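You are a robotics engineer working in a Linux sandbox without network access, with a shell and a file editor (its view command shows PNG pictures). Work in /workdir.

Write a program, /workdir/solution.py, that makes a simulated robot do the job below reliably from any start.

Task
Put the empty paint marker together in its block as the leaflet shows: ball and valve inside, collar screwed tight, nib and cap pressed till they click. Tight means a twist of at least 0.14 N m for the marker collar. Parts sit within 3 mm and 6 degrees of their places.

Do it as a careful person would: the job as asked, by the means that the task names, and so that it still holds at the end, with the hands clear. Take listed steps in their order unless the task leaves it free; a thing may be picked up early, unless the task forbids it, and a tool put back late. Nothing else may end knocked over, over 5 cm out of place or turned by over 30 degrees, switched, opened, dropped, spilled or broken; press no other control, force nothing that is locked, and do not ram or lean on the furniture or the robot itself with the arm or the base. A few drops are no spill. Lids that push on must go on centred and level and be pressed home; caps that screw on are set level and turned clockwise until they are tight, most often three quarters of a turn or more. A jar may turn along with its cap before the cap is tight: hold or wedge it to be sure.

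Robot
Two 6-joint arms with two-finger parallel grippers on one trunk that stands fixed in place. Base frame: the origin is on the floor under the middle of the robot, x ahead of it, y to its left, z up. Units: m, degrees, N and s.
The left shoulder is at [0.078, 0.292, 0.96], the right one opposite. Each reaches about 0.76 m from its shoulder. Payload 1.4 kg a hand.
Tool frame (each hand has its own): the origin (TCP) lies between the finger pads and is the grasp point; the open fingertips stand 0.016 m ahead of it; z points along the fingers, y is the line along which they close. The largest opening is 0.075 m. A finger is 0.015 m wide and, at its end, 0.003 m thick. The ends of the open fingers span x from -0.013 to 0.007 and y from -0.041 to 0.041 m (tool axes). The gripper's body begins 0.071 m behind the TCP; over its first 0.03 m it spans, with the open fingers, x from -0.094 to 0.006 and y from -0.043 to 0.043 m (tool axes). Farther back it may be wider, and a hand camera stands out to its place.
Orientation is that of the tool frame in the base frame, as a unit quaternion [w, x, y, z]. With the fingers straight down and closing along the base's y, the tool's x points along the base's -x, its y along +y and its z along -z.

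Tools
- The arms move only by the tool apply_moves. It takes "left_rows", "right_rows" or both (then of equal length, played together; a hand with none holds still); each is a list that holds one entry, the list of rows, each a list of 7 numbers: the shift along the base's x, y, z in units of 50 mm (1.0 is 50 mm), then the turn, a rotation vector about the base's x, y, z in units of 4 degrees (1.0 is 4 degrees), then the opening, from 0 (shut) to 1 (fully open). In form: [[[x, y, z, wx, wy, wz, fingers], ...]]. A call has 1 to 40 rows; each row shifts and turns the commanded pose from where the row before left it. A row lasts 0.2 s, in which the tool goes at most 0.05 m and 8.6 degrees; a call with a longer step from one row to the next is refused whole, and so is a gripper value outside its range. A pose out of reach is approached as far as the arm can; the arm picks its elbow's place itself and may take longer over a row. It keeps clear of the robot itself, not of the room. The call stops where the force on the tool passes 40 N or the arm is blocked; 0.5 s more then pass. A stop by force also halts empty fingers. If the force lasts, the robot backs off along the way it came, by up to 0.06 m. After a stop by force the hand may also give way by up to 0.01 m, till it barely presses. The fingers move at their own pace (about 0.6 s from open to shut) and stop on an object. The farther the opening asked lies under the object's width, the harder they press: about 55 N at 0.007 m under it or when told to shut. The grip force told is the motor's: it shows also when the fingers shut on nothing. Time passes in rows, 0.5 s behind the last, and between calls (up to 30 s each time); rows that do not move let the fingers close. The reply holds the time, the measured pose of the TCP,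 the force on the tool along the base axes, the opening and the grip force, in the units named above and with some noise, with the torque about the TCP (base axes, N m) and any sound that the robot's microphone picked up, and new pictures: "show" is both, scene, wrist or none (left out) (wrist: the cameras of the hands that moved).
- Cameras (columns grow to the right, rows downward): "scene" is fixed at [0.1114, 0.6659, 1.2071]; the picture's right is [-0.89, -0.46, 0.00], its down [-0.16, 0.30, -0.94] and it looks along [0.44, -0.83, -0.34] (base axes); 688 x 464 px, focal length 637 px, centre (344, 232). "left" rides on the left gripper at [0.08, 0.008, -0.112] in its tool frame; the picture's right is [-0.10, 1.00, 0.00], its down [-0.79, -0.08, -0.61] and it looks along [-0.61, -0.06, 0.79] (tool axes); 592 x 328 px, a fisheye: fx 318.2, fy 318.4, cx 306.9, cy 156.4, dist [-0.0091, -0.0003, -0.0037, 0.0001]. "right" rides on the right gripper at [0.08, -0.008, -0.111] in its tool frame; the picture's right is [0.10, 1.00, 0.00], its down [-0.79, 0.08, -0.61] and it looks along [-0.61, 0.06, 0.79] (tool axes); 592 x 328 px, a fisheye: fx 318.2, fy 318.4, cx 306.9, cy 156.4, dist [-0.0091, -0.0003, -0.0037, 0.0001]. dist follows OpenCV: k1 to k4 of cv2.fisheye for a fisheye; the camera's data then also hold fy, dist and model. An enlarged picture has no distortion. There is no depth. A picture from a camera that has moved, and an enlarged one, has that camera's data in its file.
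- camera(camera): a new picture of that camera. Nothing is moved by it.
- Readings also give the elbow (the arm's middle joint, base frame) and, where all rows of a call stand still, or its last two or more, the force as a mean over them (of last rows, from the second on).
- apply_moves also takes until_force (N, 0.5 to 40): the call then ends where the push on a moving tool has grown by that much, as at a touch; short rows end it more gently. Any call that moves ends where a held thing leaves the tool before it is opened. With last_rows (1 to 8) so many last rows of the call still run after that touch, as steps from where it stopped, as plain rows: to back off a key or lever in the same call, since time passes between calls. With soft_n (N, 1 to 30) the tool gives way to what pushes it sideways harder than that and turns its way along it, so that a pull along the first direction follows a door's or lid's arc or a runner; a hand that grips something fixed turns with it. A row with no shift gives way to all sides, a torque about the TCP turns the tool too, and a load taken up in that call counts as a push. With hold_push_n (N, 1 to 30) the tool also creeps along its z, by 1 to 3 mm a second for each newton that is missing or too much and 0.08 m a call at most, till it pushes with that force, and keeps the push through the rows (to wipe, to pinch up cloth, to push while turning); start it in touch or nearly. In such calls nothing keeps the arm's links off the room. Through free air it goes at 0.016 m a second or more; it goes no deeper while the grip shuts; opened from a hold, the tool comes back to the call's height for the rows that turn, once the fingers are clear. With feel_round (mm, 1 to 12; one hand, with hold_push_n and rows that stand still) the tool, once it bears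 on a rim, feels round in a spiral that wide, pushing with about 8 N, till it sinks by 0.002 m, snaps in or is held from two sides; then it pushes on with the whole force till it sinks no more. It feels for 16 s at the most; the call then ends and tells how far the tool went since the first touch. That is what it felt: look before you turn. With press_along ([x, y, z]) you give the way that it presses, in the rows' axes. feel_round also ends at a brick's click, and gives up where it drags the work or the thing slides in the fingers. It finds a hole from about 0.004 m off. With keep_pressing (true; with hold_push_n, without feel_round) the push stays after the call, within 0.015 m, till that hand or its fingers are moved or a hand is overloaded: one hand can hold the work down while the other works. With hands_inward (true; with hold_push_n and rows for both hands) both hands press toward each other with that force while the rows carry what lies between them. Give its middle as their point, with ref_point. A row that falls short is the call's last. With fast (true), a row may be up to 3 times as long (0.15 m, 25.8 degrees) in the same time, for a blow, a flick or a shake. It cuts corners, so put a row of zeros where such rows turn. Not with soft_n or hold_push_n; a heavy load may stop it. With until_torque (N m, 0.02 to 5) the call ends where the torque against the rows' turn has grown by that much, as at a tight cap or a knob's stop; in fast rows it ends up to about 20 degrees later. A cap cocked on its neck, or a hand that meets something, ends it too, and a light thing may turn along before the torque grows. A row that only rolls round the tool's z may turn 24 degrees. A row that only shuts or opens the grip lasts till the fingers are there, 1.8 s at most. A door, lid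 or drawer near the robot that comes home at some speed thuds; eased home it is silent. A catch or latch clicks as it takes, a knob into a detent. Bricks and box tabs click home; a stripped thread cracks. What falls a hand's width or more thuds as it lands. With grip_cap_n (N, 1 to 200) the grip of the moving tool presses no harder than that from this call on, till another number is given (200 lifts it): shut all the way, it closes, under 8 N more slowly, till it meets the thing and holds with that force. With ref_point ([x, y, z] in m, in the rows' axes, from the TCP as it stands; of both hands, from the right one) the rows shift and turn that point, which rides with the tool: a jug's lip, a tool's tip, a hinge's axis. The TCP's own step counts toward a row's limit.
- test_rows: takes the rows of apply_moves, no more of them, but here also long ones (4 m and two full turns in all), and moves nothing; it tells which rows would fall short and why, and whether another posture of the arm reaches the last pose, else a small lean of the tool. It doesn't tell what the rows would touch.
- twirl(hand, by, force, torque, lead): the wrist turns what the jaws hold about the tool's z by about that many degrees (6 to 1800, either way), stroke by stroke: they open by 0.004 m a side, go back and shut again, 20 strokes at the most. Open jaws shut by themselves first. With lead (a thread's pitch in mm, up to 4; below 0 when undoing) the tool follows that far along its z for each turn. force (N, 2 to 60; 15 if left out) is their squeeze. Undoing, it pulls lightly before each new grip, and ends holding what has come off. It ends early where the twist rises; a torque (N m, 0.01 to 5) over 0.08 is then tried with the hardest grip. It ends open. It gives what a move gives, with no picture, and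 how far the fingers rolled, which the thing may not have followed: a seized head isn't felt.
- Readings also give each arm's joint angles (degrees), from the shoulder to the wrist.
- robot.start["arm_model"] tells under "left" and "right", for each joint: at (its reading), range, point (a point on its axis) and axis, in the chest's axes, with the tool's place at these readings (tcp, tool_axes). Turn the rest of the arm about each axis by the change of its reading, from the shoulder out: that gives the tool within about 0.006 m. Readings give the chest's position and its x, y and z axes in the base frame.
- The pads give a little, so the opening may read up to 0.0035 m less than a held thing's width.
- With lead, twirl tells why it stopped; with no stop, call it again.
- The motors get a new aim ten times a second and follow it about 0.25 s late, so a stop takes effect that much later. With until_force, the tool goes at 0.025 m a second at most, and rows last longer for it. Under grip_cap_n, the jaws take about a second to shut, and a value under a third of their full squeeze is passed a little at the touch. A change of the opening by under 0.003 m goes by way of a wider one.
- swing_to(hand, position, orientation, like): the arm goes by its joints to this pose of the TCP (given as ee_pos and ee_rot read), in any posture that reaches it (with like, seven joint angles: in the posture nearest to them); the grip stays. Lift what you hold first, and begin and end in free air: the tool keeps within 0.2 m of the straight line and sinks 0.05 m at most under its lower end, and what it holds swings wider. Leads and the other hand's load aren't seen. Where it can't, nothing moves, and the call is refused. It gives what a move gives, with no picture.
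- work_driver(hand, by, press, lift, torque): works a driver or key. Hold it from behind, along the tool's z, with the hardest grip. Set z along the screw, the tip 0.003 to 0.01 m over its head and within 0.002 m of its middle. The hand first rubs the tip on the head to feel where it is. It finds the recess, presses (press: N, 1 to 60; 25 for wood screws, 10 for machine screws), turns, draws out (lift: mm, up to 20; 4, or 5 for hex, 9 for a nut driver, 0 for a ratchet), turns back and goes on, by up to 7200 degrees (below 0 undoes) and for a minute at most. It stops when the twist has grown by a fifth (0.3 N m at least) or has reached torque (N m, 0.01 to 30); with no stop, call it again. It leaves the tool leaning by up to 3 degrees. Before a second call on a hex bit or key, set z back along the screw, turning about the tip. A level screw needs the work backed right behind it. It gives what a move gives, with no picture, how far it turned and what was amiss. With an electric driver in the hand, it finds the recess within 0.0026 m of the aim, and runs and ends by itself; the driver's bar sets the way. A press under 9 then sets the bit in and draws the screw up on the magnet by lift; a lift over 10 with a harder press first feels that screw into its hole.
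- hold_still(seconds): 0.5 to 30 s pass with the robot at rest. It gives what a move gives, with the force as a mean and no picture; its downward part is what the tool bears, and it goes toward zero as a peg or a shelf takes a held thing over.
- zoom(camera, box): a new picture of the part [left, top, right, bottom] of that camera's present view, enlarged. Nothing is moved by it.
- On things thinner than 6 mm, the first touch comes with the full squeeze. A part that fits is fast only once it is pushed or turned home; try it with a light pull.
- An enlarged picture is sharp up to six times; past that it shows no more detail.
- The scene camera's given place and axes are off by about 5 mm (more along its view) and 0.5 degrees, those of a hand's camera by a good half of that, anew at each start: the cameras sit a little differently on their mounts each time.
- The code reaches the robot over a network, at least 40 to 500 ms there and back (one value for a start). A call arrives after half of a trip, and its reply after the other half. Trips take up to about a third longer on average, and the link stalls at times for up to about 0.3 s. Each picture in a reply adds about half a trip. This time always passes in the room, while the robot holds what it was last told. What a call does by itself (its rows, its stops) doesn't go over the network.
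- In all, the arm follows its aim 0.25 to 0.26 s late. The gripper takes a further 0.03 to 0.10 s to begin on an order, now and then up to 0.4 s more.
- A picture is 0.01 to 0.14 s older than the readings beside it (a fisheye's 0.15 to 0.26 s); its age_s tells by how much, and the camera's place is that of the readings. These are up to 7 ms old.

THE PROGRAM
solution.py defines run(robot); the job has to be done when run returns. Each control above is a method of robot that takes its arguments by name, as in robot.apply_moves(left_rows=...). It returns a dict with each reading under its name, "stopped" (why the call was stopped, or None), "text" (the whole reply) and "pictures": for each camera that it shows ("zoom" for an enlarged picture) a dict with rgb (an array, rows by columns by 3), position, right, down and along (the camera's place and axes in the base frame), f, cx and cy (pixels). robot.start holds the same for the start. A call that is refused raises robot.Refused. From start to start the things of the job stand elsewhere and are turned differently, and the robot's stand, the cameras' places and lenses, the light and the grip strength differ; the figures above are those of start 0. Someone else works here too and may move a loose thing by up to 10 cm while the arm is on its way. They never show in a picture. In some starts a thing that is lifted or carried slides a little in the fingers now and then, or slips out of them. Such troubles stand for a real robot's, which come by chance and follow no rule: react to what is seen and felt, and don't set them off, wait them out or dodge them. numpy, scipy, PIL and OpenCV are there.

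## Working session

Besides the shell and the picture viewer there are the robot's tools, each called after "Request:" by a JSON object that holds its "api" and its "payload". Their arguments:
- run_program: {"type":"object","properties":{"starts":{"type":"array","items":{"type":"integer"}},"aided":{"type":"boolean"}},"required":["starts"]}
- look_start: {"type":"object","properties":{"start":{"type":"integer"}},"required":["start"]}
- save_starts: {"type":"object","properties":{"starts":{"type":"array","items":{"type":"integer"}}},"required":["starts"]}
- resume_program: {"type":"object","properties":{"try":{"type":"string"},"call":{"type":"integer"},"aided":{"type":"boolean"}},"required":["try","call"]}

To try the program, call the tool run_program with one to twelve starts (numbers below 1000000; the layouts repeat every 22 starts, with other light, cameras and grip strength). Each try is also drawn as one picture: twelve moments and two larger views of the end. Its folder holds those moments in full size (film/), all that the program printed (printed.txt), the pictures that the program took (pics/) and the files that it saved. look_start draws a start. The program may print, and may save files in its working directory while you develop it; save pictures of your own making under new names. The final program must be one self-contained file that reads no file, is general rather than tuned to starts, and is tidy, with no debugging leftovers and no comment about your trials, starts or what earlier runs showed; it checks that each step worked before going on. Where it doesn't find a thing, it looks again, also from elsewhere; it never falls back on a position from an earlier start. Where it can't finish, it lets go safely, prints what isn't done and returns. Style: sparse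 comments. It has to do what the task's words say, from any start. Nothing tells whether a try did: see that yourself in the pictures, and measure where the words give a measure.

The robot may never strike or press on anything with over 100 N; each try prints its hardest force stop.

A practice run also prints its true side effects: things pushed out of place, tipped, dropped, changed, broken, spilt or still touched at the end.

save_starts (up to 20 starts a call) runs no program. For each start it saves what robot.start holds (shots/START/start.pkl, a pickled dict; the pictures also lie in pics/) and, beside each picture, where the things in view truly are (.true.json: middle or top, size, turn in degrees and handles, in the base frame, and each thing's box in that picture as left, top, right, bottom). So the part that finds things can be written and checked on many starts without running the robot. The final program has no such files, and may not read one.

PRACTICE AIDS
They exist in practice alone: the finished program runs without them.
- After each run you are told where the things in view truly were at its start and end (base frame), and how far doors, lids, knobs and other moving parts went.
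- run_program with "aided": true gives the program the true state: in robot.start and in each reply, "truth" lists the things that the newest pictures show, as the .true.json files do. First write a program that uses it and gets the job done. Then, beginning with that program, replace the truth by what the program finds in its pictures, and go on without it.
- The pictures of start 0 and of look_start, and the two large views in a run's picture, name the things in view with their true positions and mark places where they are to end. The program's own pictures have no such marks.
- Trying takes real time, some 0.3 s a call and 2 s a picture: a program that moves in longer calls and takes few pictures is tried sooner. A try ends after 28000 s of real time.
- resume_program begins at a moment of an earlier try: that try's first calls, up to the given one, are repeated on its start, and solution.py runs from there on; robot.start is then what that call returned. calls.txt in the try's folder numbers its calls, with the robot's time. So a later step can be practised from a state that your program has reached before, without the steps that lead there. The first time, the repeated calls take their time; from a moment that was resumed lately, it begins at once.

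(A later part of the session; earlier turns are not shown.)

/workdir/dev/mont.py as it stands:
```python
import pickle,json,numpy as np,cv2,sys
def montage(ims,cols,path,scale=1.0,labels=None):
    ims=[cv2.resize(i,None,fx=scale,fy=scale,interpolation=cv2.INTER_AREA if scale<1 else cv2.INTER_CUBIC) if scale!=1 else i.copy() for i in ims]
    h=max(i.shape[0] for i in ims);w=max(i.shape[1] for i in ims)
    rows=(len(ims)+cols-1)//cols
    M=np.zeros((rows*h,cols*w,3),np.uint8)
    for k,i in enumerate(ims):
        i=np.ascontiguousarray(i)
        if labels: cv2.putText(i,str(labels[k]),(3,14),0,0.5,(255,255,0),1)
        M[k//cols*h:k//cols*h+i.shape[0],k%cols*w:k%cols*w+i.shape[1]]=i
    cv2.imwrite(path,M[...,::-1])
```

View /workdir/dev/m1.png

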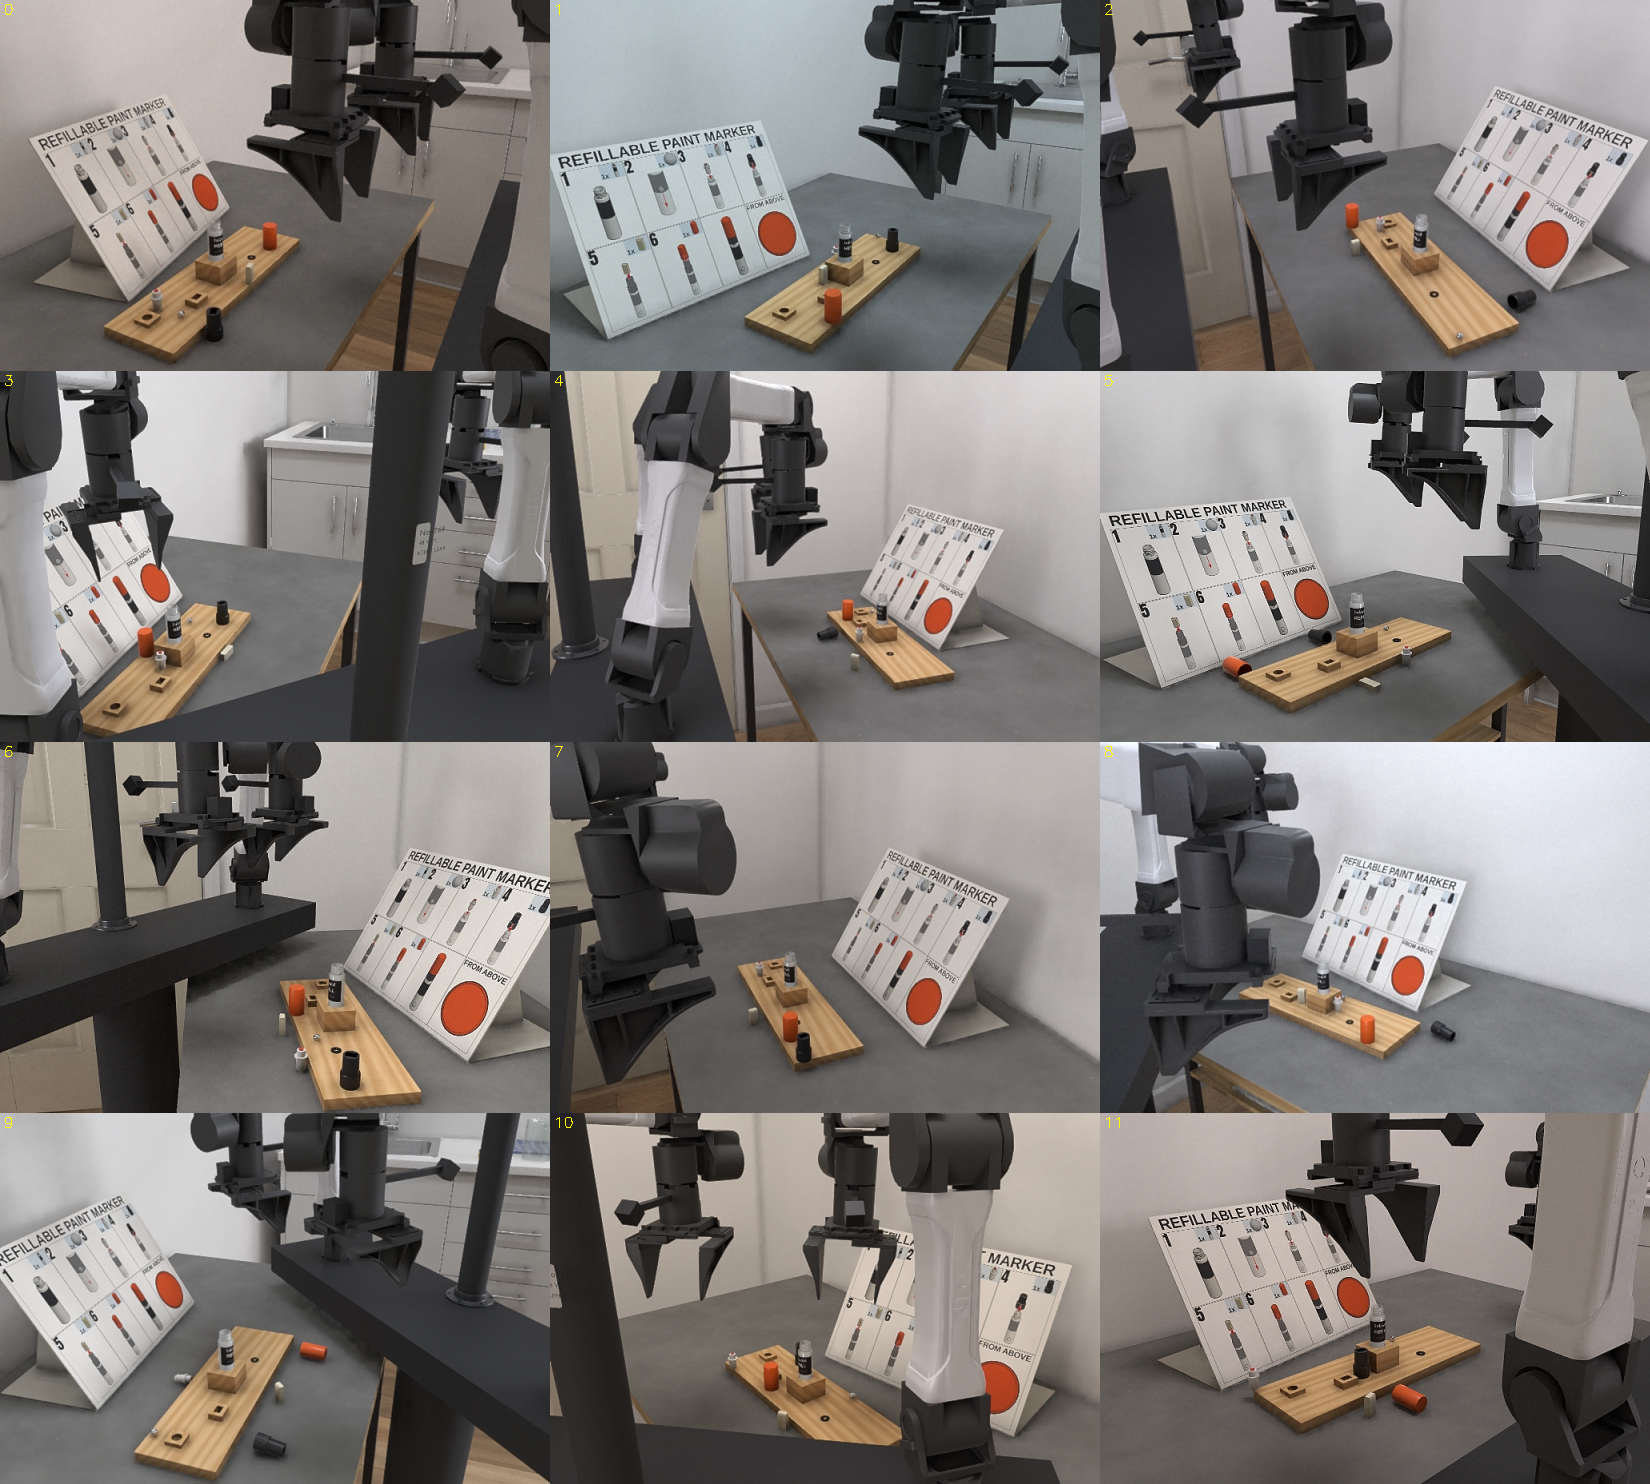

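View /workdir/dev/m2.png

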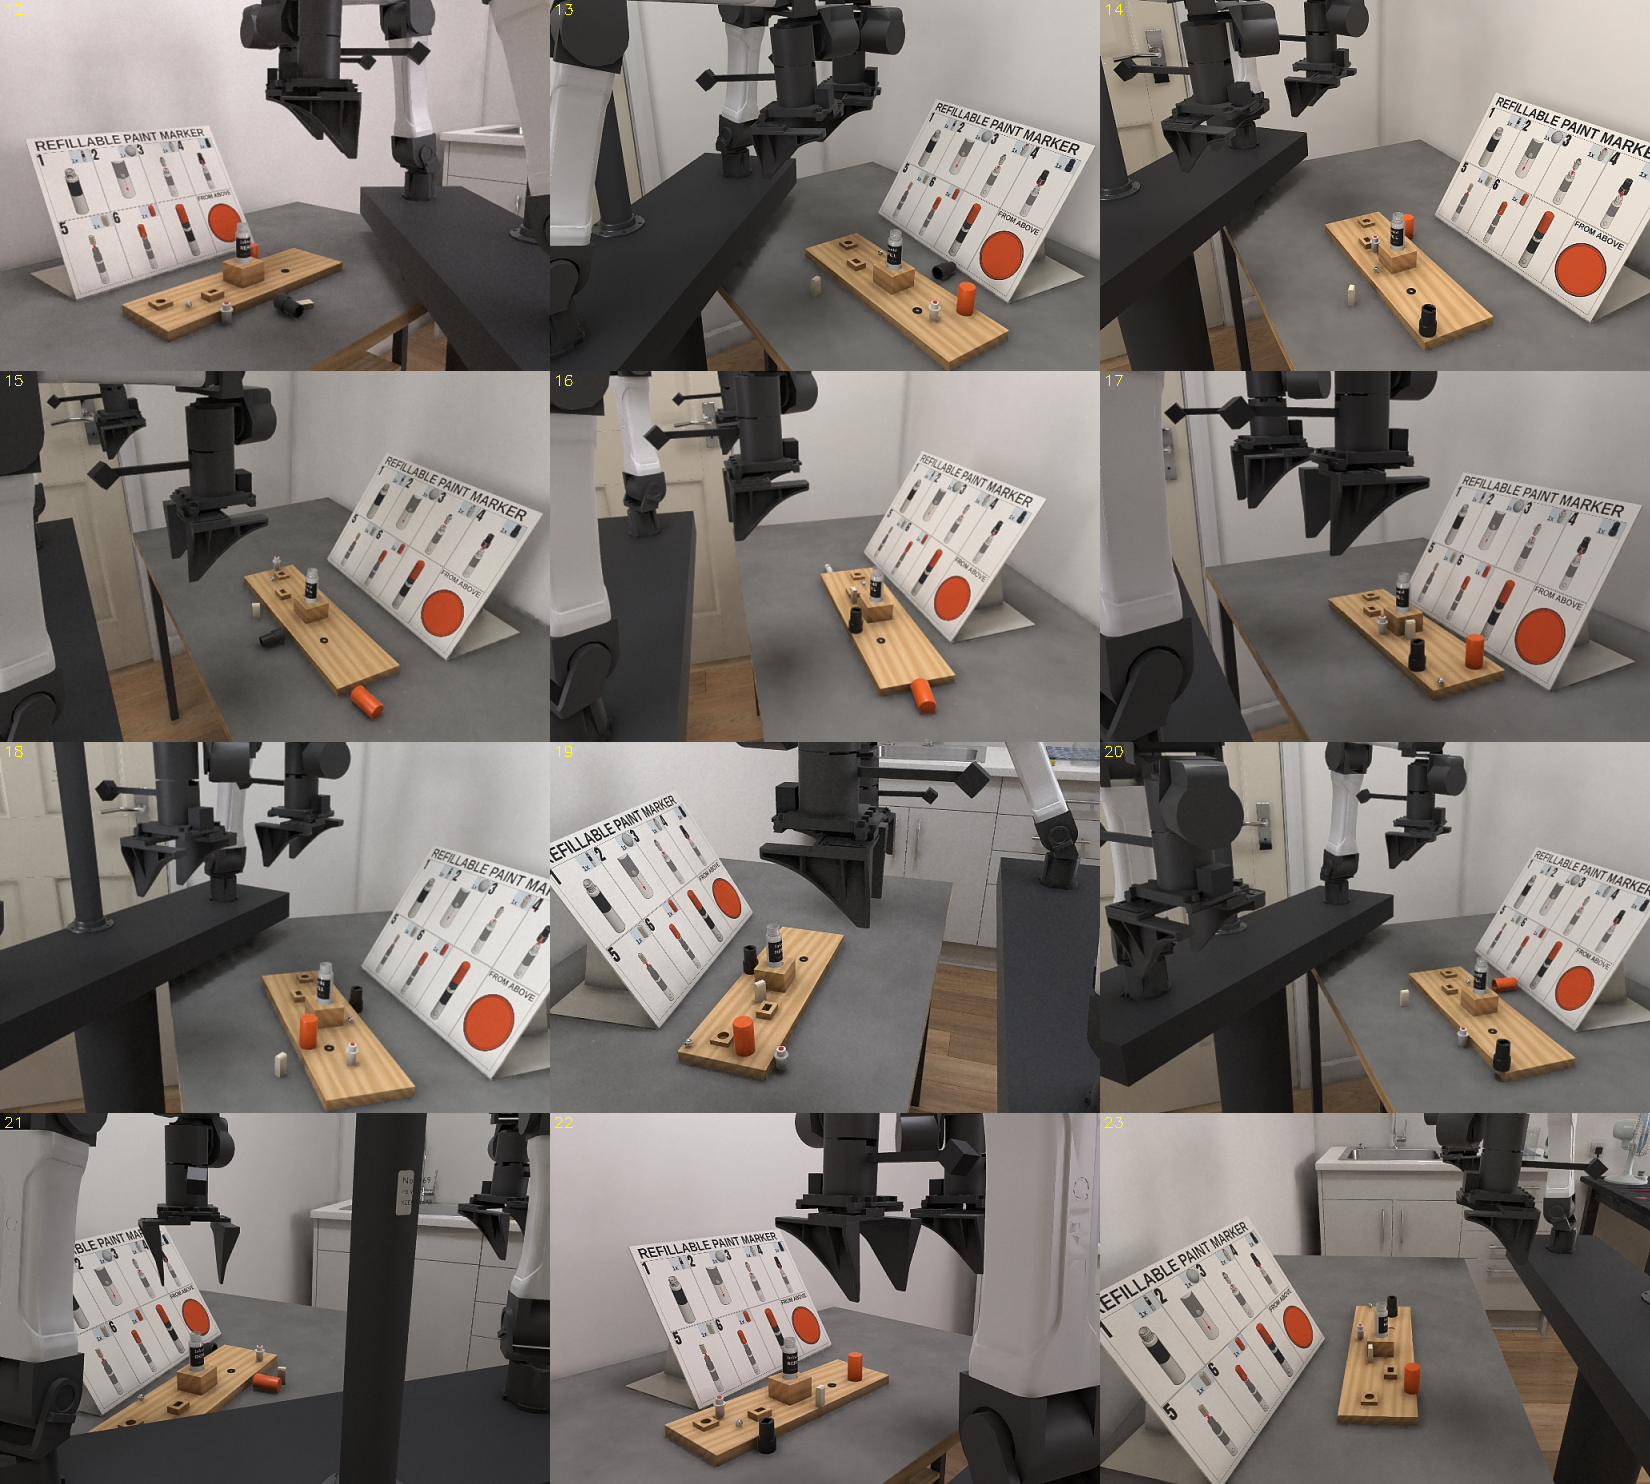

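```bash
cd /workdir; cat > solution.py <<'E'
import numpy as np, time
def run(robot):
    T={t['name']:t for t in robot.start['truth']} if isinstance(robot.start['truth'],list) else None
    print(robot.start['truth'])
    print([a for a in dir(robot) if not a.startswith('_')])
    r=robot.zoom(camera='scene',box=[0,140,330,400])
    print(r['text']); print({k:(v if k!='rgb' else v.shape) for k,v in r['pictures']['zoom'].items()}); print(list(r))
    robot.zoom(camera='scene',box=[0,170,170,290])
    robot.zoom(camera='scene',box=[140,160,300,270])
    robot.zoom(camera='scene',box=[30,270,200,400])
    p=robot.start['pictures']['scene']
    for n,t in T.items():
        if 'leaflet' in n or 'board' in n: continue
        d=np.array(t['centre'])-p['position']
        u=p['cx']+p['f']*(d@p['right'])/(d@p['along']); v=p['cy']+p['f']*(d@p['down'])/(d@p['along'])
        r=robot.zoom(camera='scene',box=[u-45,v-45,u+45,v+45])
        print(n,{k:(v if k!='rgb' else v.shape) for k,v in r['pictures']['zoom'].items()})
    r=robot.zoom(camera='left',box=[200,80,420,300])
    print(r['text']);print({k:(v if k!='rgb' else v.shape) for k,v in r['pictures']['zoom'].items()})
    r=robot.zoom(camera='left',box=[0,0,592,328])
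    print({k:(v if k!='rgb' else v.shape) for k,v in r['pictures']['zoom'].items()})
    r=robot.zoom(camera='left',box=[200,100,260,140])
    print({k:(v if k!='rgb' else v.shape) for k,v in r['pictures']['zoom'].items()})
E
```

```text
(no output)
```

Request:
{"api": "run_program", "payload": {"starts": [5], "aided": true}}

```text
start 5: the program ran to its end; ended at 4 s after 13 calls; force stops 0; side effects: none; picture: runs/003_start5/film.png
truly, at the start (base frame, m): mixing ball middle [0.366, -0.187, 0.763], turned -40.0 degrees; marker valve middle [0.34, -0.057, 0.757], turned -34.0 degrees; marker collar middle [0.496, -0.177, 0.753], turned 29.0 degrees; felt nib middle [0.407, 0.024, 0.745], turned -135.0 degrees; jumbo marker cap middle [0.623, -0.032, 0.753], turned -138.0 degrees; empty marker barrel middle [0.424, -0.085, 0.81], turned -135.0 degrees; marker filling board middle [0.424, -0.085, 0.767], turned -135.0 degrees; paint marker leaflet middle [0.664, -0.201, 0.873], turned -130.0 degrees
truly, at the end (base frame, m): mixing ball middle [0.366, -0.187, 0.763], turned -40.0 degrees; marker valve middle [0.34, -0.057, 0.757], turned -34.0 degrees; marker collar middle [0.496, -0.177, 0.753], turned 29.0 degrees; felt nib middle [0.407, 0.024, 0.745], turned -135.0 degrees; jumbo marker cap middle [0.623, -0.032, 0.753], turned -138.0 degrees; empty marker barrel middle [0.424, -0.085, 0.81], turned -135.0 degrees; marker filling board middle [0.424, -0.085, 0.767], turned -135.0 degrees; paint marker leaflet middle [0.664, -0.201, 0.873], turned -130.0 degrees
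s; it has an f, cx and cy of its own', 'truth', 'pictures']
mixing ball {'position': array([0.4318, 0.7592, 1.0986]), 'right': array([-0.9991,  0.0424,  0.    ]), 'down': array([ 0.0081,  0.192 , -0.9814]), 'along': array([-0.0416, -0.9805, -0.1922]), 'f': 3286.2, 'cx': 259.4, 'cy': -254.2, 'age_s': 0.028, 'rgb': (464, 688, 3)}
marker valve {'position': array([0.4318, 0.7592, 1.0986]), 'right': array([-0.9991,  0.0424,  0.    ]), 'down': array([ 0.0081,  0.192 , -0.9814]), 'along': array([-0.0416, -0.9805, -0.1922]), 'f': 3286.2, 'cx': 128.0, 'cy': -439.8, 'age_s': 0.047, 'rgb': (464, 688, 3)}
marker collar {'position': array([0.4318, 0.7592, 1.0986]), 'right': array([-0.9991,  0.0424,  0.    ]), 'down': array([ 0.0081,  0.192 , -0.9814]), 'along': array([-0.0416, -0.9805, -0.1922]), 'f': 3286.2, 'cx': 691.5, 'cy': -303.1, 'age_s': 0.032, 'rgb': (464, 688, 3)}
felt nib {'position': array([0.4318, 0.7592, 1.0986]), 'right': array([-0.9991,  0.0424,  0.    ]), 'down': array([ 0.0081,  0.192 , -0.9814]), 'along': array([-0.0416, -0.9805, -0.1922]), 'f': 3286.2, 'cx': 370.8, 'cy': -623.8, 'age_s': 0.051, 'rgb': (464, 688, 3)}
jumbo marker cap {'position': array([0.4318, 0.7592, 1.0986]), 'right': array([-0.9991,  0.0424,  0.    ]), 'down': array([ 0.0081,  0.192 , -0.9814]), 'along': array([-0.0416, -0.9805, -0.1922]), 'f': 3286.2, 'cx': 1228.7, 'cy': -511.9, 'age_s': 0.047, 'rgb': (464, 688, 3)}
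empty marker barrel {'position': array([0.4318, 0.7592, 1.0986]), 'right': array([-0.9991,  0.0424,  0.    ]), 'down': array([ 0.0081,  0.192 , -0.9814]), 'along': array([-0.0416, -0.9805, -0.1922]), 'f': 3286.2, 'cx': 448.1, 'cy': -218.6, 'age_s': 0.056, 'rgb': (464, 688, 3)}
2.38 times; it has an f, cx and cy of its own
{'position': array([0.1854, 0.0709, 1.1275]), 'right': array([0.1062, 0.9943, 0.0023]), 'down': array([ 0.7788, -0.0847,  0.6214]), 'along': array([ 0.6182, -0.0642, -0.7835]), 'f': 758.9, 'cx': 286.7, 'cy': 199.5, 'age_s': 0.194, 'rgb': (592, 592, 3)}
{'position': array([0.1854, 0.0709, 1.1275]), 'right': array([0.1062, 0.9943, 0.0023]), 'down': array([ 0.7788, -0.0847,  0.6214]), 'along': array([ 0.6182, -0.0642, -0.7835]), 'f': 160.8, 'cx': 344.6, 'cy': 247.0, 'age_s': 0.189, 'rgb': (592, 592, 3)}
{'position': array([0.1854, 0.0709, 1.1275]), 'right': array([0.1062, 0.9943, 0.0023]), 'down': array([ 0.7788, -0.0846,  0.6214]), 'along': array([ 0.6182, -0.0642, -0.7835]), 'f': 2208.4, 'cx': 850.3, 'cy': 558.8, 'age_s': 0.198, 'rgb': (592, 592, 3)}
```

```bash
cd /workdir; ls -R runs/003_start5; head -c 2600 runs/003_start5/printed.txt | tail -c 1400; cat runs/003_start5/calls.txt | head -5; python3 - <<'E'
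import sys,glob;sys.path.insert(0,'dev')
from mont import *
f=sorted(glob.glob('runs/003_start5/pics/*zoom*.png'))
ims=[cv2.imread(x)[...,::-1] for x in f]
montage(ims[:4],2,'dev/m1.png')
montage([i[:,112:576] for i in ims[4:10]],3,'dev/m2.png')
E
```

```text
runs/003_start5:
calls.txt
film
film.png
pics
printed.txt
solution.py

runs/003_start5/film:
00_0s.png
01_0s.png
02_0s.png
03_0s.png
04_0s.png
05_0s.png
06_4s.png
07_4s.png
08_4s.png
09_4s.png
10_4s.png
11_4s.png

runs/003_start5/pics:
000_left.json
000_left.png
000_right.json
000_right.png
000_scene.json
000_scene.png
001_zoom.json
001_zoom.png
002_zoom.json
002_zoom.png
003_zoom.json
003_zoom.png
004_zoom.json
004_zoom.png
005_zoom.json
005_zoom.png
006_zoom.json
006_zoom.png
007_zoom.json
007_zoom.png
008_zoom.json
008_zoom.png
009_zoom.json
009_zoom.png
010_zoom.json
010_zoom.png
011_zoom.json
011_zoom.png
012_zoom.json
012_zoom.png
013_zoom.json
013_zoom.png
tart']
1.78 times; it has an f, cx and cy of its own
{'position': array([0.4318, 0.7592, 1.0986]), 'right': array([-0.9991,  0.0424,  0.    ]), 'down': array([ 0.0081,  0.192 , -0.9814]), 'along': array([-0.0416, -0.9805, -0.1922]), 'f': 1137.5, 'cx': 613.9, 'cy': 164.2, 'age_s': 0.049, 'rgb': (464, 688, 3)}
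['stopped', 'text', '1.78 times; it has an f, cx and cy of its own', 'truth', 'pictures']
mixing ball {'position': array([0.4318, 0.7592, 1.0986]), 'right': array([-0.9991,  0.0424,  0.    ]), 'down': array([ 0.0081,  0.192 , -0.9814]), 'along': array([-0.0416, -0.9805, -0.1922]), 'f': 3286.2, 'cx': 259.4, 'cy': -254.2, 'age_s': 0.028, 'rgb': (464, 688, 3)}
marker valve {'position': array([0.4318, 0.7592, 1.0986]), 'right': array([-0.9991,  0.0424,  0.    ]), 'down': array([ 0.0081,  0.192 , -0.9814]), 'along': array([-0.0416, -0.9805, -0.1922]), 'f': 3286.2, 'cx': 128.0, 'cy': -439.8, 'age_s': 0.047, 'rgb': (464, 688, 3)}
marker collar {'position': array([0.4318, 0.7592, 1.0986]), 'right': array([-0.9991,  0.0424,  0.    ]), 'down': array([ 0.0081,  0.192 , -0.9814]), 'along': array([-0.0416, -0.9805, -0.1922]), 'f': 3286.2, 'cx': 691.5, 'cy': -303.1, 'age_s': 0.032, 'rgb': (464, 688, 3)}
felt nib {'position': array([0.4318, 0.7592, 1.0986]), 'right': array([-0.9991,  0.0424,  0.    ]), 'down': array([ 0.0081,  0.192 , -0.9814]), 'along': array([-0.0416, -0.9805, -0.1922])1 0.1 s zoom
2 0.5 s zoom
3 0.8 s zoom
4 1.1 s zoom
5 1.4 s zoom
```

View /workdir/dev/m1.png

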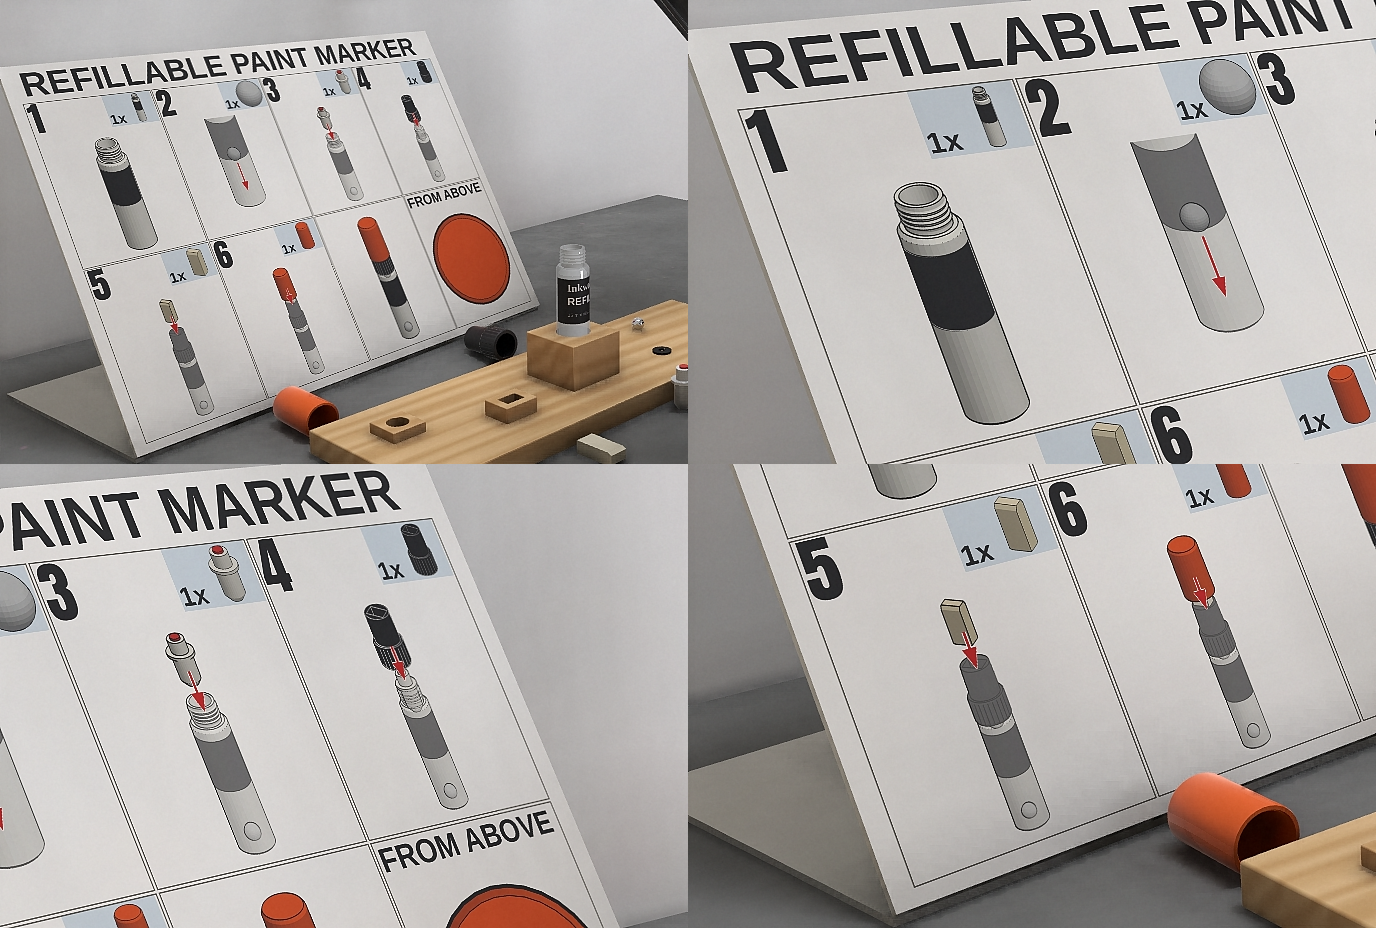

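View /workdir/dev/m2.png

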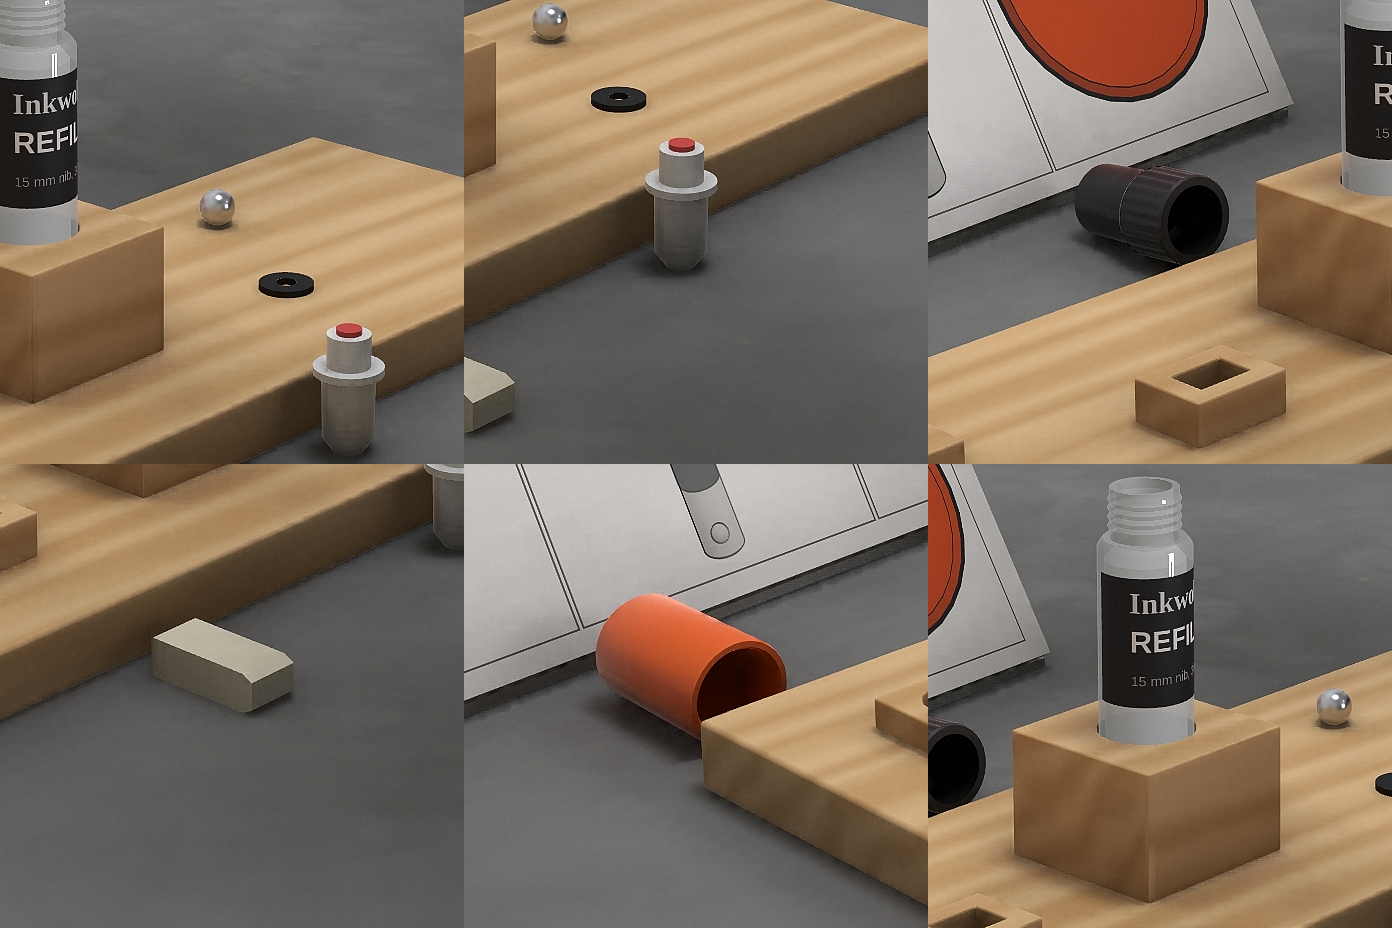

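```bash
cd /workdir; cat > solution.py <<'E'
import numpy as np, time
from scipy.spatial.transform import Rotation as Ro
np.set_printoptions(precision=2,suppress=True,linewidth=200)
def pose(r,h):
    q=r[h+'_ee_rot']; return np.array(r[h+'_ee_pos']),Ro.from_quat([q[1],q[2],q[3],q[0]])
def run(robot):
    h='left'
    p,R=pose(robot.start,h); cp=p.copy(); cR=R
    def mv(d,w=(0,0,0),n=1,still=0,o=1,show='none',**k):
        nonlocal cp,cR
        d=np.array(d,float);w=np.array(w,float)
        rows=[list(d/n/0.05)+list(w/n/4)+[o]]*n+[[0]*6+[o]]*still
        t=time.time()
        r=robot.apply_moves(left_rows=[rows],show=show,**k)
        cp=cp+d;cR=Ro.from_rotvec(w,degrees=True)*cR
        p,R=pose(r,h)
        print(d*1000,w,'pos',p*1000,'err',(p-cp)*1000,(R*cR.inv()).as_rotvec(degrees=True),'F',r[h+'_force'],r[h+'_torque'],r['clock'],r['stopped'],'%.1f'%(time.time()-t))
        return r
    r=mv([0,0,0]); print(r['text'])
    mv([0,0,0]);mv([0,0,0])
    mv([0.15,-0.05,-0.05],n=8)
    mv([0,0,0]);mv([0,0,0],still=5)
    for ax in range(3):
        for s in [1]*5+[-1]*6:
            d=np.zeros(3);d[ax]=s*0.001
            mv(d)
    r=robot.test_rows(left_rows=[[[8,0,0,0,0,0,1]]]);print(r)
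    r=robot.hold_still(seconds=1);print(r['text'])
    r=robot.camera(camera='left');print(r['text'])
    robot.zoom(camera='left',box=[143,0,471,328])
    mv([0,0,0],o=0.0,still=3)
    robot.zoom(camera='left',box=[143,0,471,328])
    robot.zoom(camera='scene',box=[100,0,450,340])
E
```

```text
(no output)
```

Request:
{"api": "run_program", "payload": {"starts": [0]}}

```text
start 0: the program ran to its end; ended at 39 s after 46 calls; force stops 0; side effects: none; picture: runs/004_start0/film.png
truly, at the start (base frame, m): mixing ball middle [0.538, 0.167, 0.763], turned -108.0 degrees; marker valve middle [0.582, 0.169, 0.775], turned 52.0 degrees; marker collar middle [0.481, 0.163, 0.762], turned 114.0 degrees; felt nib middle [0.498, 0.032, 0.775], turned -74.0 degrees; jumbo marker cap middle [0.53, -0.098, 0.782], turned -72.0 degrees; empty marker barrel middle [0.56, 0.04, 0.81], turned -90.0 degrees; marker filling board middle [0.56, 0.04, 0.767], turned -90.0 degrees
truly, at the end (base frame, m): mixing ball middle [0.538, 0.167, 0.763], turned -108.0 degrees; marker valve middle [0.582, 0.169, 0.775], turned 52.0 degrees; marker collar middle [0.481, 0.163, 0.762], turned 114.0 degrees; felt nib middle [0.498, 0.032, 0.775], turned -74.0 degrees; jumbo marker cap middle [0.53, -0.098, 0.782], turned -72.0 degrees; empty marker barrel middle [0.56, 0.04, 0.81], turned -90.0 degrees; marker filling board middle [0.56, 0.04, 0.767], turned -90.0 degrees; paint marker leaflet middle [0.784, -0.032, 0.873], turned -80.0 degrees
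[ 0.   1.7 -3.4] [0.12 0.34 0.  ] F [-3.3, 2.0, -1.5] [0.0, -0.06, -0.02] 28.1 None 0.6
[0. 0. 1.] [0. 0. 0.] pos [423.9 142.7 965.1] err [-0.3  1.9 -4.2] [0.12 0.34 0.  ] F [-3.0, 1.0, -2.3] [0.01, -0.03, -0.02] 28.9 None 0.4
[0. 0. 1.] [0. 0. 0.] pos [423.9 142.5 966.9] err [-0.3  1.7 -3.4] [ 0.12  0.23 -0.11] F [-3.2, 1.6, -1.7] [0.01, -0.06, -0.01] 29.8 None 0.4
[ 0.  0. -1.] [0. 0. 0.] pos [423.7 142.5 967.1] err [-0.5  1.7 -2.2] [ 0.12  0.34 -0.11] F [-3.5, 1.7, -1.7] [0.0, -0.05, 0.01] 30.6 None 0.4
[ 0.  0. -1.] [0. 0. 0.] pos [424.1 142.5 967.1] err [-0.1  1.7 -1.2] [ 0.12  0.23 -0.11] F [-0.3, 0.1, -0.4] [0.0, 0.01, -0.02] 31.4 None 0.3
[ 0.  0. -1.] [0. 0. 0.] pos [424.3 142.6 967.1] err [ 0.1  1.8 -0.2] [0.11 0.11 0.  ] F [0.6, 0.0, 0.3] [0.04, 0.04, -0.01] 32.2 None 0.3
[ 0.  0. -1.] [0. 0. 0.] pos [424.2 142.4 967.1] err [0.  1.6 0.8] [ 0.12  0.11 -0.11] F [2.0, -0.1, 1.0] [0.04, 0.02, 0.0] 33.0 None 0.3
[ 0.  0. -1.] [0. 0. 0.] pos [424.3 142.5 967. ] err [0.1 1.7 1.7] [ 0.12  0.11 -0.11] F [0.9, -1.0, 1.9] [0.02, 0.01, 0.0] 33.8 None 0.5
[ 0.  0. -1.] [0. 0. 0.] pos [424.2 142.1 965.7] err [0.  1.3 1.4] [ 0.12  0.23 -0.23] F [2.6, -0.8, 1.4] [-0.01, 0.02, -0.02] 34.6 None 0.3
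{'stopped': None, 'text': 'left hand would fall short: row 1 (row 1: joint 4 at its end (1 is at the shoulder); short by 0.387 m and 0.0 degrees; no clear posture reaches the last pose from here)', 'left hand would fall short': 'row 1 (row 1: joint 4 at its end (1 is at the shoulder); short by 0.387 m and 0.0 degrees; no clear posture reaches the last pose from here)', 'pictures': {}}
clock: 36.4
left_ee_pos: [0.424, 0.1423, 0.9639]
left_ee_rot: [0.001, 0.005, 1.0, 0.003]
left_force: [3.8, -1.4, 2.1]
left_mean force: [2.84, -1.19, 1.6]
left_torque: [0.04, 0.05, 0.0]
left_opening: 0.075
left_finger_force: 0.0
left_joint angles: [21.3, 39.8, 0.0, 54.6, 85.7, 90.4, 20.9]
left_elbow: [0.236, 0.231, 1.1631]
right_ee_pos: [0.2621, -0.0758, 1.0161]
right_ee_rot: [0.004, -0.006, 1.0, 0.002]
right_force: [-0.5, -0.3, 0.2]
right_mean force: [-0.04, 0.1, -0.01]
right_torque: [0.01, 0.01, 0.0]
right_opening: 0.075
right_finger_force: 0.1
right_joint angles: [42.5, 13.7, 0.0, 80.9, 85.0, 90.1, 41.8]
right_elbow: [0.1211, -0.2441, 1.2162]
chest position: [-0.0, -0.0001, 0.96]
chest axes: [[1.0, 0.0, 0.0], [0.0, 1.0, 0.0], [0.0, 0.0, 1.0]]
taken
[0. 0. 0.] [0. 0. 0.] pos [423.3 142.1 962.4] err [-0.9  1.3 -1.9] [ 0.23  0.46 -0.11] F [3.4, -0.6, 0.9] [0.01, 0.06, -0.01] 38.5 None 0.8
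```

```bash
cd /workdir; d=$(ls -d runs/* | tail -1); echo $d; head -c 6500 $d/printed.txt; python3 - <<E
import sys,glob;sys.path.insert(0,'dev')
from mont import *
f=sorted(glob.glob('$d/pics/*zoom*.png'))
ims=[cv2.imread(x)[...,::-1] for x in f]
montage(ims,3,'dev/m1.png')
E
```

```text
runs/004_start0
[0. 0. 0.] [0. 0. 0.] pos [ 275.3  192.1 1015.3] err [0.1 0.3 0. ] [0. 0. 0.] F [0.5, 0.6, 0.6] [0.02, -0.03, 0.01] 0.8 None 0.4
clock: 0.8
left_ee_pos: [0.2753, 0.1921, 1.0153]
left_ee_rot: [0.004, 0.003, 1.0, 0.002]
left_force: [0.5, 0.6, 0.6]
left_mean force: [0.08, 0.11, -0.16]
left_torque: [0.02, -0.03, 0.01]
left_opening: 0.075
left_finger_force: 0.1
left_joint angles: [22.9, 2.0, 0.0, 94.4, 83.2, 90.4, 22.6]
left_elbow: [0.087, 0.2892, 1.2239]
right_ee_pos: [0.2621, -0.0757, 1.0162]
right_ee_rot: [0.004, -0.006, 1.0, 0.002]
right_force: [0.1, -0.3, 0.2]
right_mean force: [0.28, -0.05, 0.09]
right_torque: [0.0, -0.01, -0.02]
right_opening: 0.075
right_finger_force: 0.1
right_joint angles: [42.5, 13.7, 0.0, 80.8, 85.0, 90.1, 41.8]
right_elbow: [0.1211, -0.2441, 1.2162]
left joints allow a turn about the tool's z of: [150.0, -100.0]
chest position: [-0.0, -0.0001, 0.96]
chest axes: [[1.0, 0.0, 0.0], [0.0, 1.0, 0.0], [0.0, 0.0, 1.0]]
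[0. 0. 0.] [0. 0. 0.] pos [ 275.3  192.1 1015.3] err [0.1 0.3 0. ] [0. 0. 0.] F [0.4, 0.5, 0.5] [-0.01, 0.02, 0.01] 1.6 None 0.3
[0. 0. 0.] [0. 0. 0.] pos [ 275.3  192.1 1015.3] err [0.1 0.3 0. ] [0. 0. 0.] F [0.1, 0.2, 0.0] [-0.02, 0.01, 0.0] 2.4 None 0.3
[150. -50. -50.] [0. 0. 0.] pos [423.9 140.9 970.3] err [-1.3 -0.9  5. ] [-0.46 -1.26  0.11] F [-5.2, 1.1, -2.0] [0.05, -0.04, 0.02] 4.6 None 1.0
[0. 0. 0.] [0. 0. 0.] pos [421.3 141.9 971.1] err [-3.9  0.1  5.8] [-0.23 -0.57  0.11] F [-4.7, 1.6, -2.7] [-0.03, -0.02, 0.03] 5.5 None 0.3
[0. 0. 0.] [0. 0. 0.] pos [421.5 141.9 971.1] err [-3.7  0.1  5.8] [-0.23 -0.57  0.11] F [-5.6, 1.4, -1.2] [0.0, -0.02, 0.02] 7.3 None 0.9
[1. 0. 0.] [0. 0. 0.] pos [422.9 141.6 971.2] err [-3.3 -0.2  5.9] [-0.23 -0.69 -0.  ] F [-4.7, 2.3, -2.0] [0.0, -0.04, 0.02] 8.1 None 0.4
[1. 0. 0.] [0. 0. 0.] pos [423.9 141.2 970.4] err [-3.3 -0.6  5.1] [-0.23 -0.69 -0.  ] F [-6.3, 2.1, -2.2] [0.0, -0.05, 0.05] 8.9 None 0.3
[1. 0. 0.] [0. 0. 0.] pos [425.  140.7 969.8] err [-3.2 -1.1  4.5] [-0.23 -0.69 -0.  ] F [-5.6, 1.7, -1.6] [-0.04, -0.06, 0.04] 9.9 None 0.4
[1. 0. 0.] [0. 0. 0.] pos [425.4 140.5 970.1] err [-3.8 -1.3  4.8] [-0.23 -0.69 -0.  ] F [-6.1, 1.9, -2.8] [-0.01, -0.08, 0.02] 10.7 None 0.3
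[1. 0. 0.] [0. 0. 0.] pos [427.7 139.7 970.3] err [-2.5 -2.1  5. ] [-0.35 -0.8  -0.  ] F [-4.7, 1.9, -1.3] [0.02, -0.05, 0.02] 11.6 None 0.5
[-1.  0.  0.] [0. 0. 0.] pos [427.6 140.1 970.3] err [-1.6 -1.7  5. ] [-0.23 -0.69 -0.  ] F [-3.2, 0.6, -1.4] [0.0, -0.03, 0.05] 12.4 None 0.3
[-1.  0.  0.] [0. 0. 0.] pos [427.7 140.1 970.4] err [-0.5 -1.7  5.1] [-0.23 -0.8  -0.  ] F [0.3, -0.7, 0.6] [-0.03, -0.01, 0.04] 13.2 None 0.3
[-1.  0.  0.] [0. 0. 0.] pos [425.9 140.9 968.1] err [-1.3 -0.9  2.8] [-0.   -0.23 -0.  ] F [1.8, -0.8, 1.0] [0.04, 0.01, 0.01] 14.0 None 0.4
[-1.  0.  0.] [0. 0. 0.] pos [424.  141.3 966.5] err [-2.2 -0.5  1.2] [0.11 0.11 0.  ] F [2.7, -1.5, 1.2] [0.04, 0.01, -0.02] 14.8 None 0.4
[-1.  0.  0.] [0. 0. 0.] pos [423.9 141.3 966.3] err [-1.3 -0.5  1. ] [0.23 0.23 0.  ] F [2.5, -0.7, 1.1] [0.03, 0.06, -0.01] 15.6 None 0.4
[-1.  0.  0.] [0. 0. 0.] pos [423.8 141.3 966.3] err [-0.4 -0.5  1. ] [0.23 0.23 0.  ] F [2.8, -0.9, 1.4] [-0.01, 0.01, 0.01] 16.4 None 0.3
[0. 1. 0.] [0. 0. 0.] pos [422.9 142.  964. ] err [-1.3 -0.8 -1.3] [0.23 0.69 0.  ] F [3.0, -2.1, 1.3] [0.02, 0.0, 0.02] 17.2 None 0.5
[0. 1. 0.] [0. 0. 0.] pos [423.1 142.2 963.6] err [-1.1 -1.6 -1.7] [0.23 0.69 0.  ] F [3.8, -1.9, 1.7] [0.04, 0.04, 0.01] 18.1 None 0.3
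[0. 1. 0.] [0. 0. 0.] pos [423.2 142.2 963.5] err [-1.  -2.6 -1.8] [0.23 0.57 0.12] F [2.7, -1.4, 1.1] [0.0, 0.02, 0.03] 18.9 None 0.3
[0. 1. 0.] [0. 0. 0.] pos [421.8 143.9 959.8] err [-2.4 -1.9 -5.5] [0.46 1.14 0.12] F [4.2, -1.6, 2.2] [0.03, 0.01, 0.01] 19.7 None 0.3
[0. 1. 0.] [0. 0. 0.] pos [422.6 144.8 959.6] err [-1.6 -2.  -5.7] [0.46 1.03 0.12] F [4.1, -3.2, 2.0] [0.01, 0.06, 0.08] 20.5 None 0.3
[ 0. -1.  0.] [0. 0. 0.] pos [422.5 144.9 959.1] err [-1.7 -0.9 -6.2] [0.46 1.03 0.12] F [3.9, -1.8, 1.3] [0.01, 0.05, 0.02] 21.3 None 0.4
[ 0. -1.  0.] [0. 0. 0.] pos [422.3 144.8 959.1] err [-1.9  0.  -6.2] [0.46 1.03 0.12] F [2.6, -1.3, 0.5] [0.05, -0.01, 0.02] 22.1 None 0.4
[ 0. -1.  0.] [0. 0. 0.] pos [422.2 144.6 959.1] err [-2.   0.8 -6.2] [0.46 1.03 0.12] F [2.0, 0.2, 0.5] [0.02, 0.03, 0.03] 23.0 None 0.5
[ 0. -1.  0.] [0. 0. 0.] pos [422.2 144.3 959.1] err [-2.   1.5 -6.2] [0.46 1.03 0.12] F [0.5, 0.4, -0.4] [-0.02, 0.03, -0.02] 23.8 None 0.3
[ 0. -1.  0.] [0. 0. 0.] pos [422.  144.1 959.2] err [-2.2  2.3 -6.1] [ 0.46  1.03 -0.11] F [-0.3, 0.6, -1.6] [-0.02, -0.01, -0.03] 24.6 None 0.3
[ 0. -1.  0.] [0. 0. 0.] pos [421.9 143.5 959.2] err [-2.3  2.7 -6.1] [ 0.46  1.14 -0.11] F [-2.5, -0.1, -1.3] [-0.01, 0.02, -0.04] 25.4 None 0.4
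[0. 0. 1.] [0. 0. 0.] pos [421.8 143.3 959.4] err [-2.4  2.5 -6.9] [ 0.46  1.14 -0.11] F [-1.8, 0.6, -1.0] [0.02, 0.0, 0.0] 26.2 None 0.4
[0. 0. 1.] [0. 0. 0.] pos [422.3 142.8 960.3] err [-1.9  2.  -7. ] [ 0.35  0.8  -0.11] F [-2.1, 1.0, -1.9] [-0.03, 0.0, 0.02] 27.3 None 0.4
[0. 0. 1.] [0. 0. 0.] pos [424.2 142.5 964.9] err [ 0.   1.7 -3.4] [0.12 0.34 0.  ] F [-3.3, 2.0, -1.5] [0.0, -0.06, -0.02] 28.1 None 0.6
[0. 0. 1.] [0. 0. 0.] pos [423.9 142.7 965.1] err [-0.3  1.9 -4.2] [0.12 0.34 0.  ] F [-3.0, 1.0, -2.3] [0.01, -0.03, -0.02] 28.9 None 0.4
[0. 0. 1.] [0. 0. 0.] pos [423.9 142.5 966.9] err [-0.3  1.7 -3.4] [ 0.12  0.23 -0.11] F [-3.2, 1.6, -1.7] [0.01, -0.06, -0.01] 29.8 None 0.4
[ 0.  0. -1.] [0. 0. 0.] pos [423.7 142.5 967.1] err [-0.5  1.7 -2.2] [ 0.12  0.34 -0.11] F [-3.5, 1.7, -1.7] [0.0, -0.05, 0.01] 30.6 None 0.4
[ 0.  0. -1.] [0. 0. 0.] pos [424.1 142.5 967.1] err [-0.1  1.7 -1.2] [ 0.12  0.23 -0.11] F [-0.3, 0.1, -0.4] [0.0, 0.01, -0.02] 31.4 None 0.3
[ 0.  0. -1.] [0. 0. 0.] pos [424.3 142.6 967.1] err [ 0.1  1.8 -0.2] [0.11 0.11 0.  ] F [0.6, 0.0, 0.3] [0.04, 0.04, -0.01] 32.2 None 0.3
[ 0.  0. -1.] [0. 0. 0.] pos [424.2 142.4 967.1] err [0.  1.6 0.8] [ 0.12  0.11 -0.11] F [2.0, -0.1, 1.0] [0.04, 0.02, 0.0] 33.0 None 0.3
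[ 0.  0. -1.] [0. 0. 0.] pos [424.3 142.5 967. ] err [0.1 1.7 1.7] [ 0.12  0.11 -0.11] F [0.9, -1.0, 1.9] [0.02, 0.01, 0.0] 33.8 None 0.5
[ 0.  0. -1.] [0. 0. 0.] pos [424.2 142.1 965.7] err [0.  1.3 1.4] [ 0.12  0.23 -0.23] F [2.6, -0.8, 1.4] [-0.01, 0.02, -0.02] 34.6 None 0.3
{'stopped': None, 'text': 'left hand would fall short: row 1 (row 1: joint 4 at its end (1 is at the shoulder); short by 0.387 m and 0.0 degrees; no clear posture reaches the last pose from here)', 'left hand would fall short': 'row 1 (row 1: joint
```

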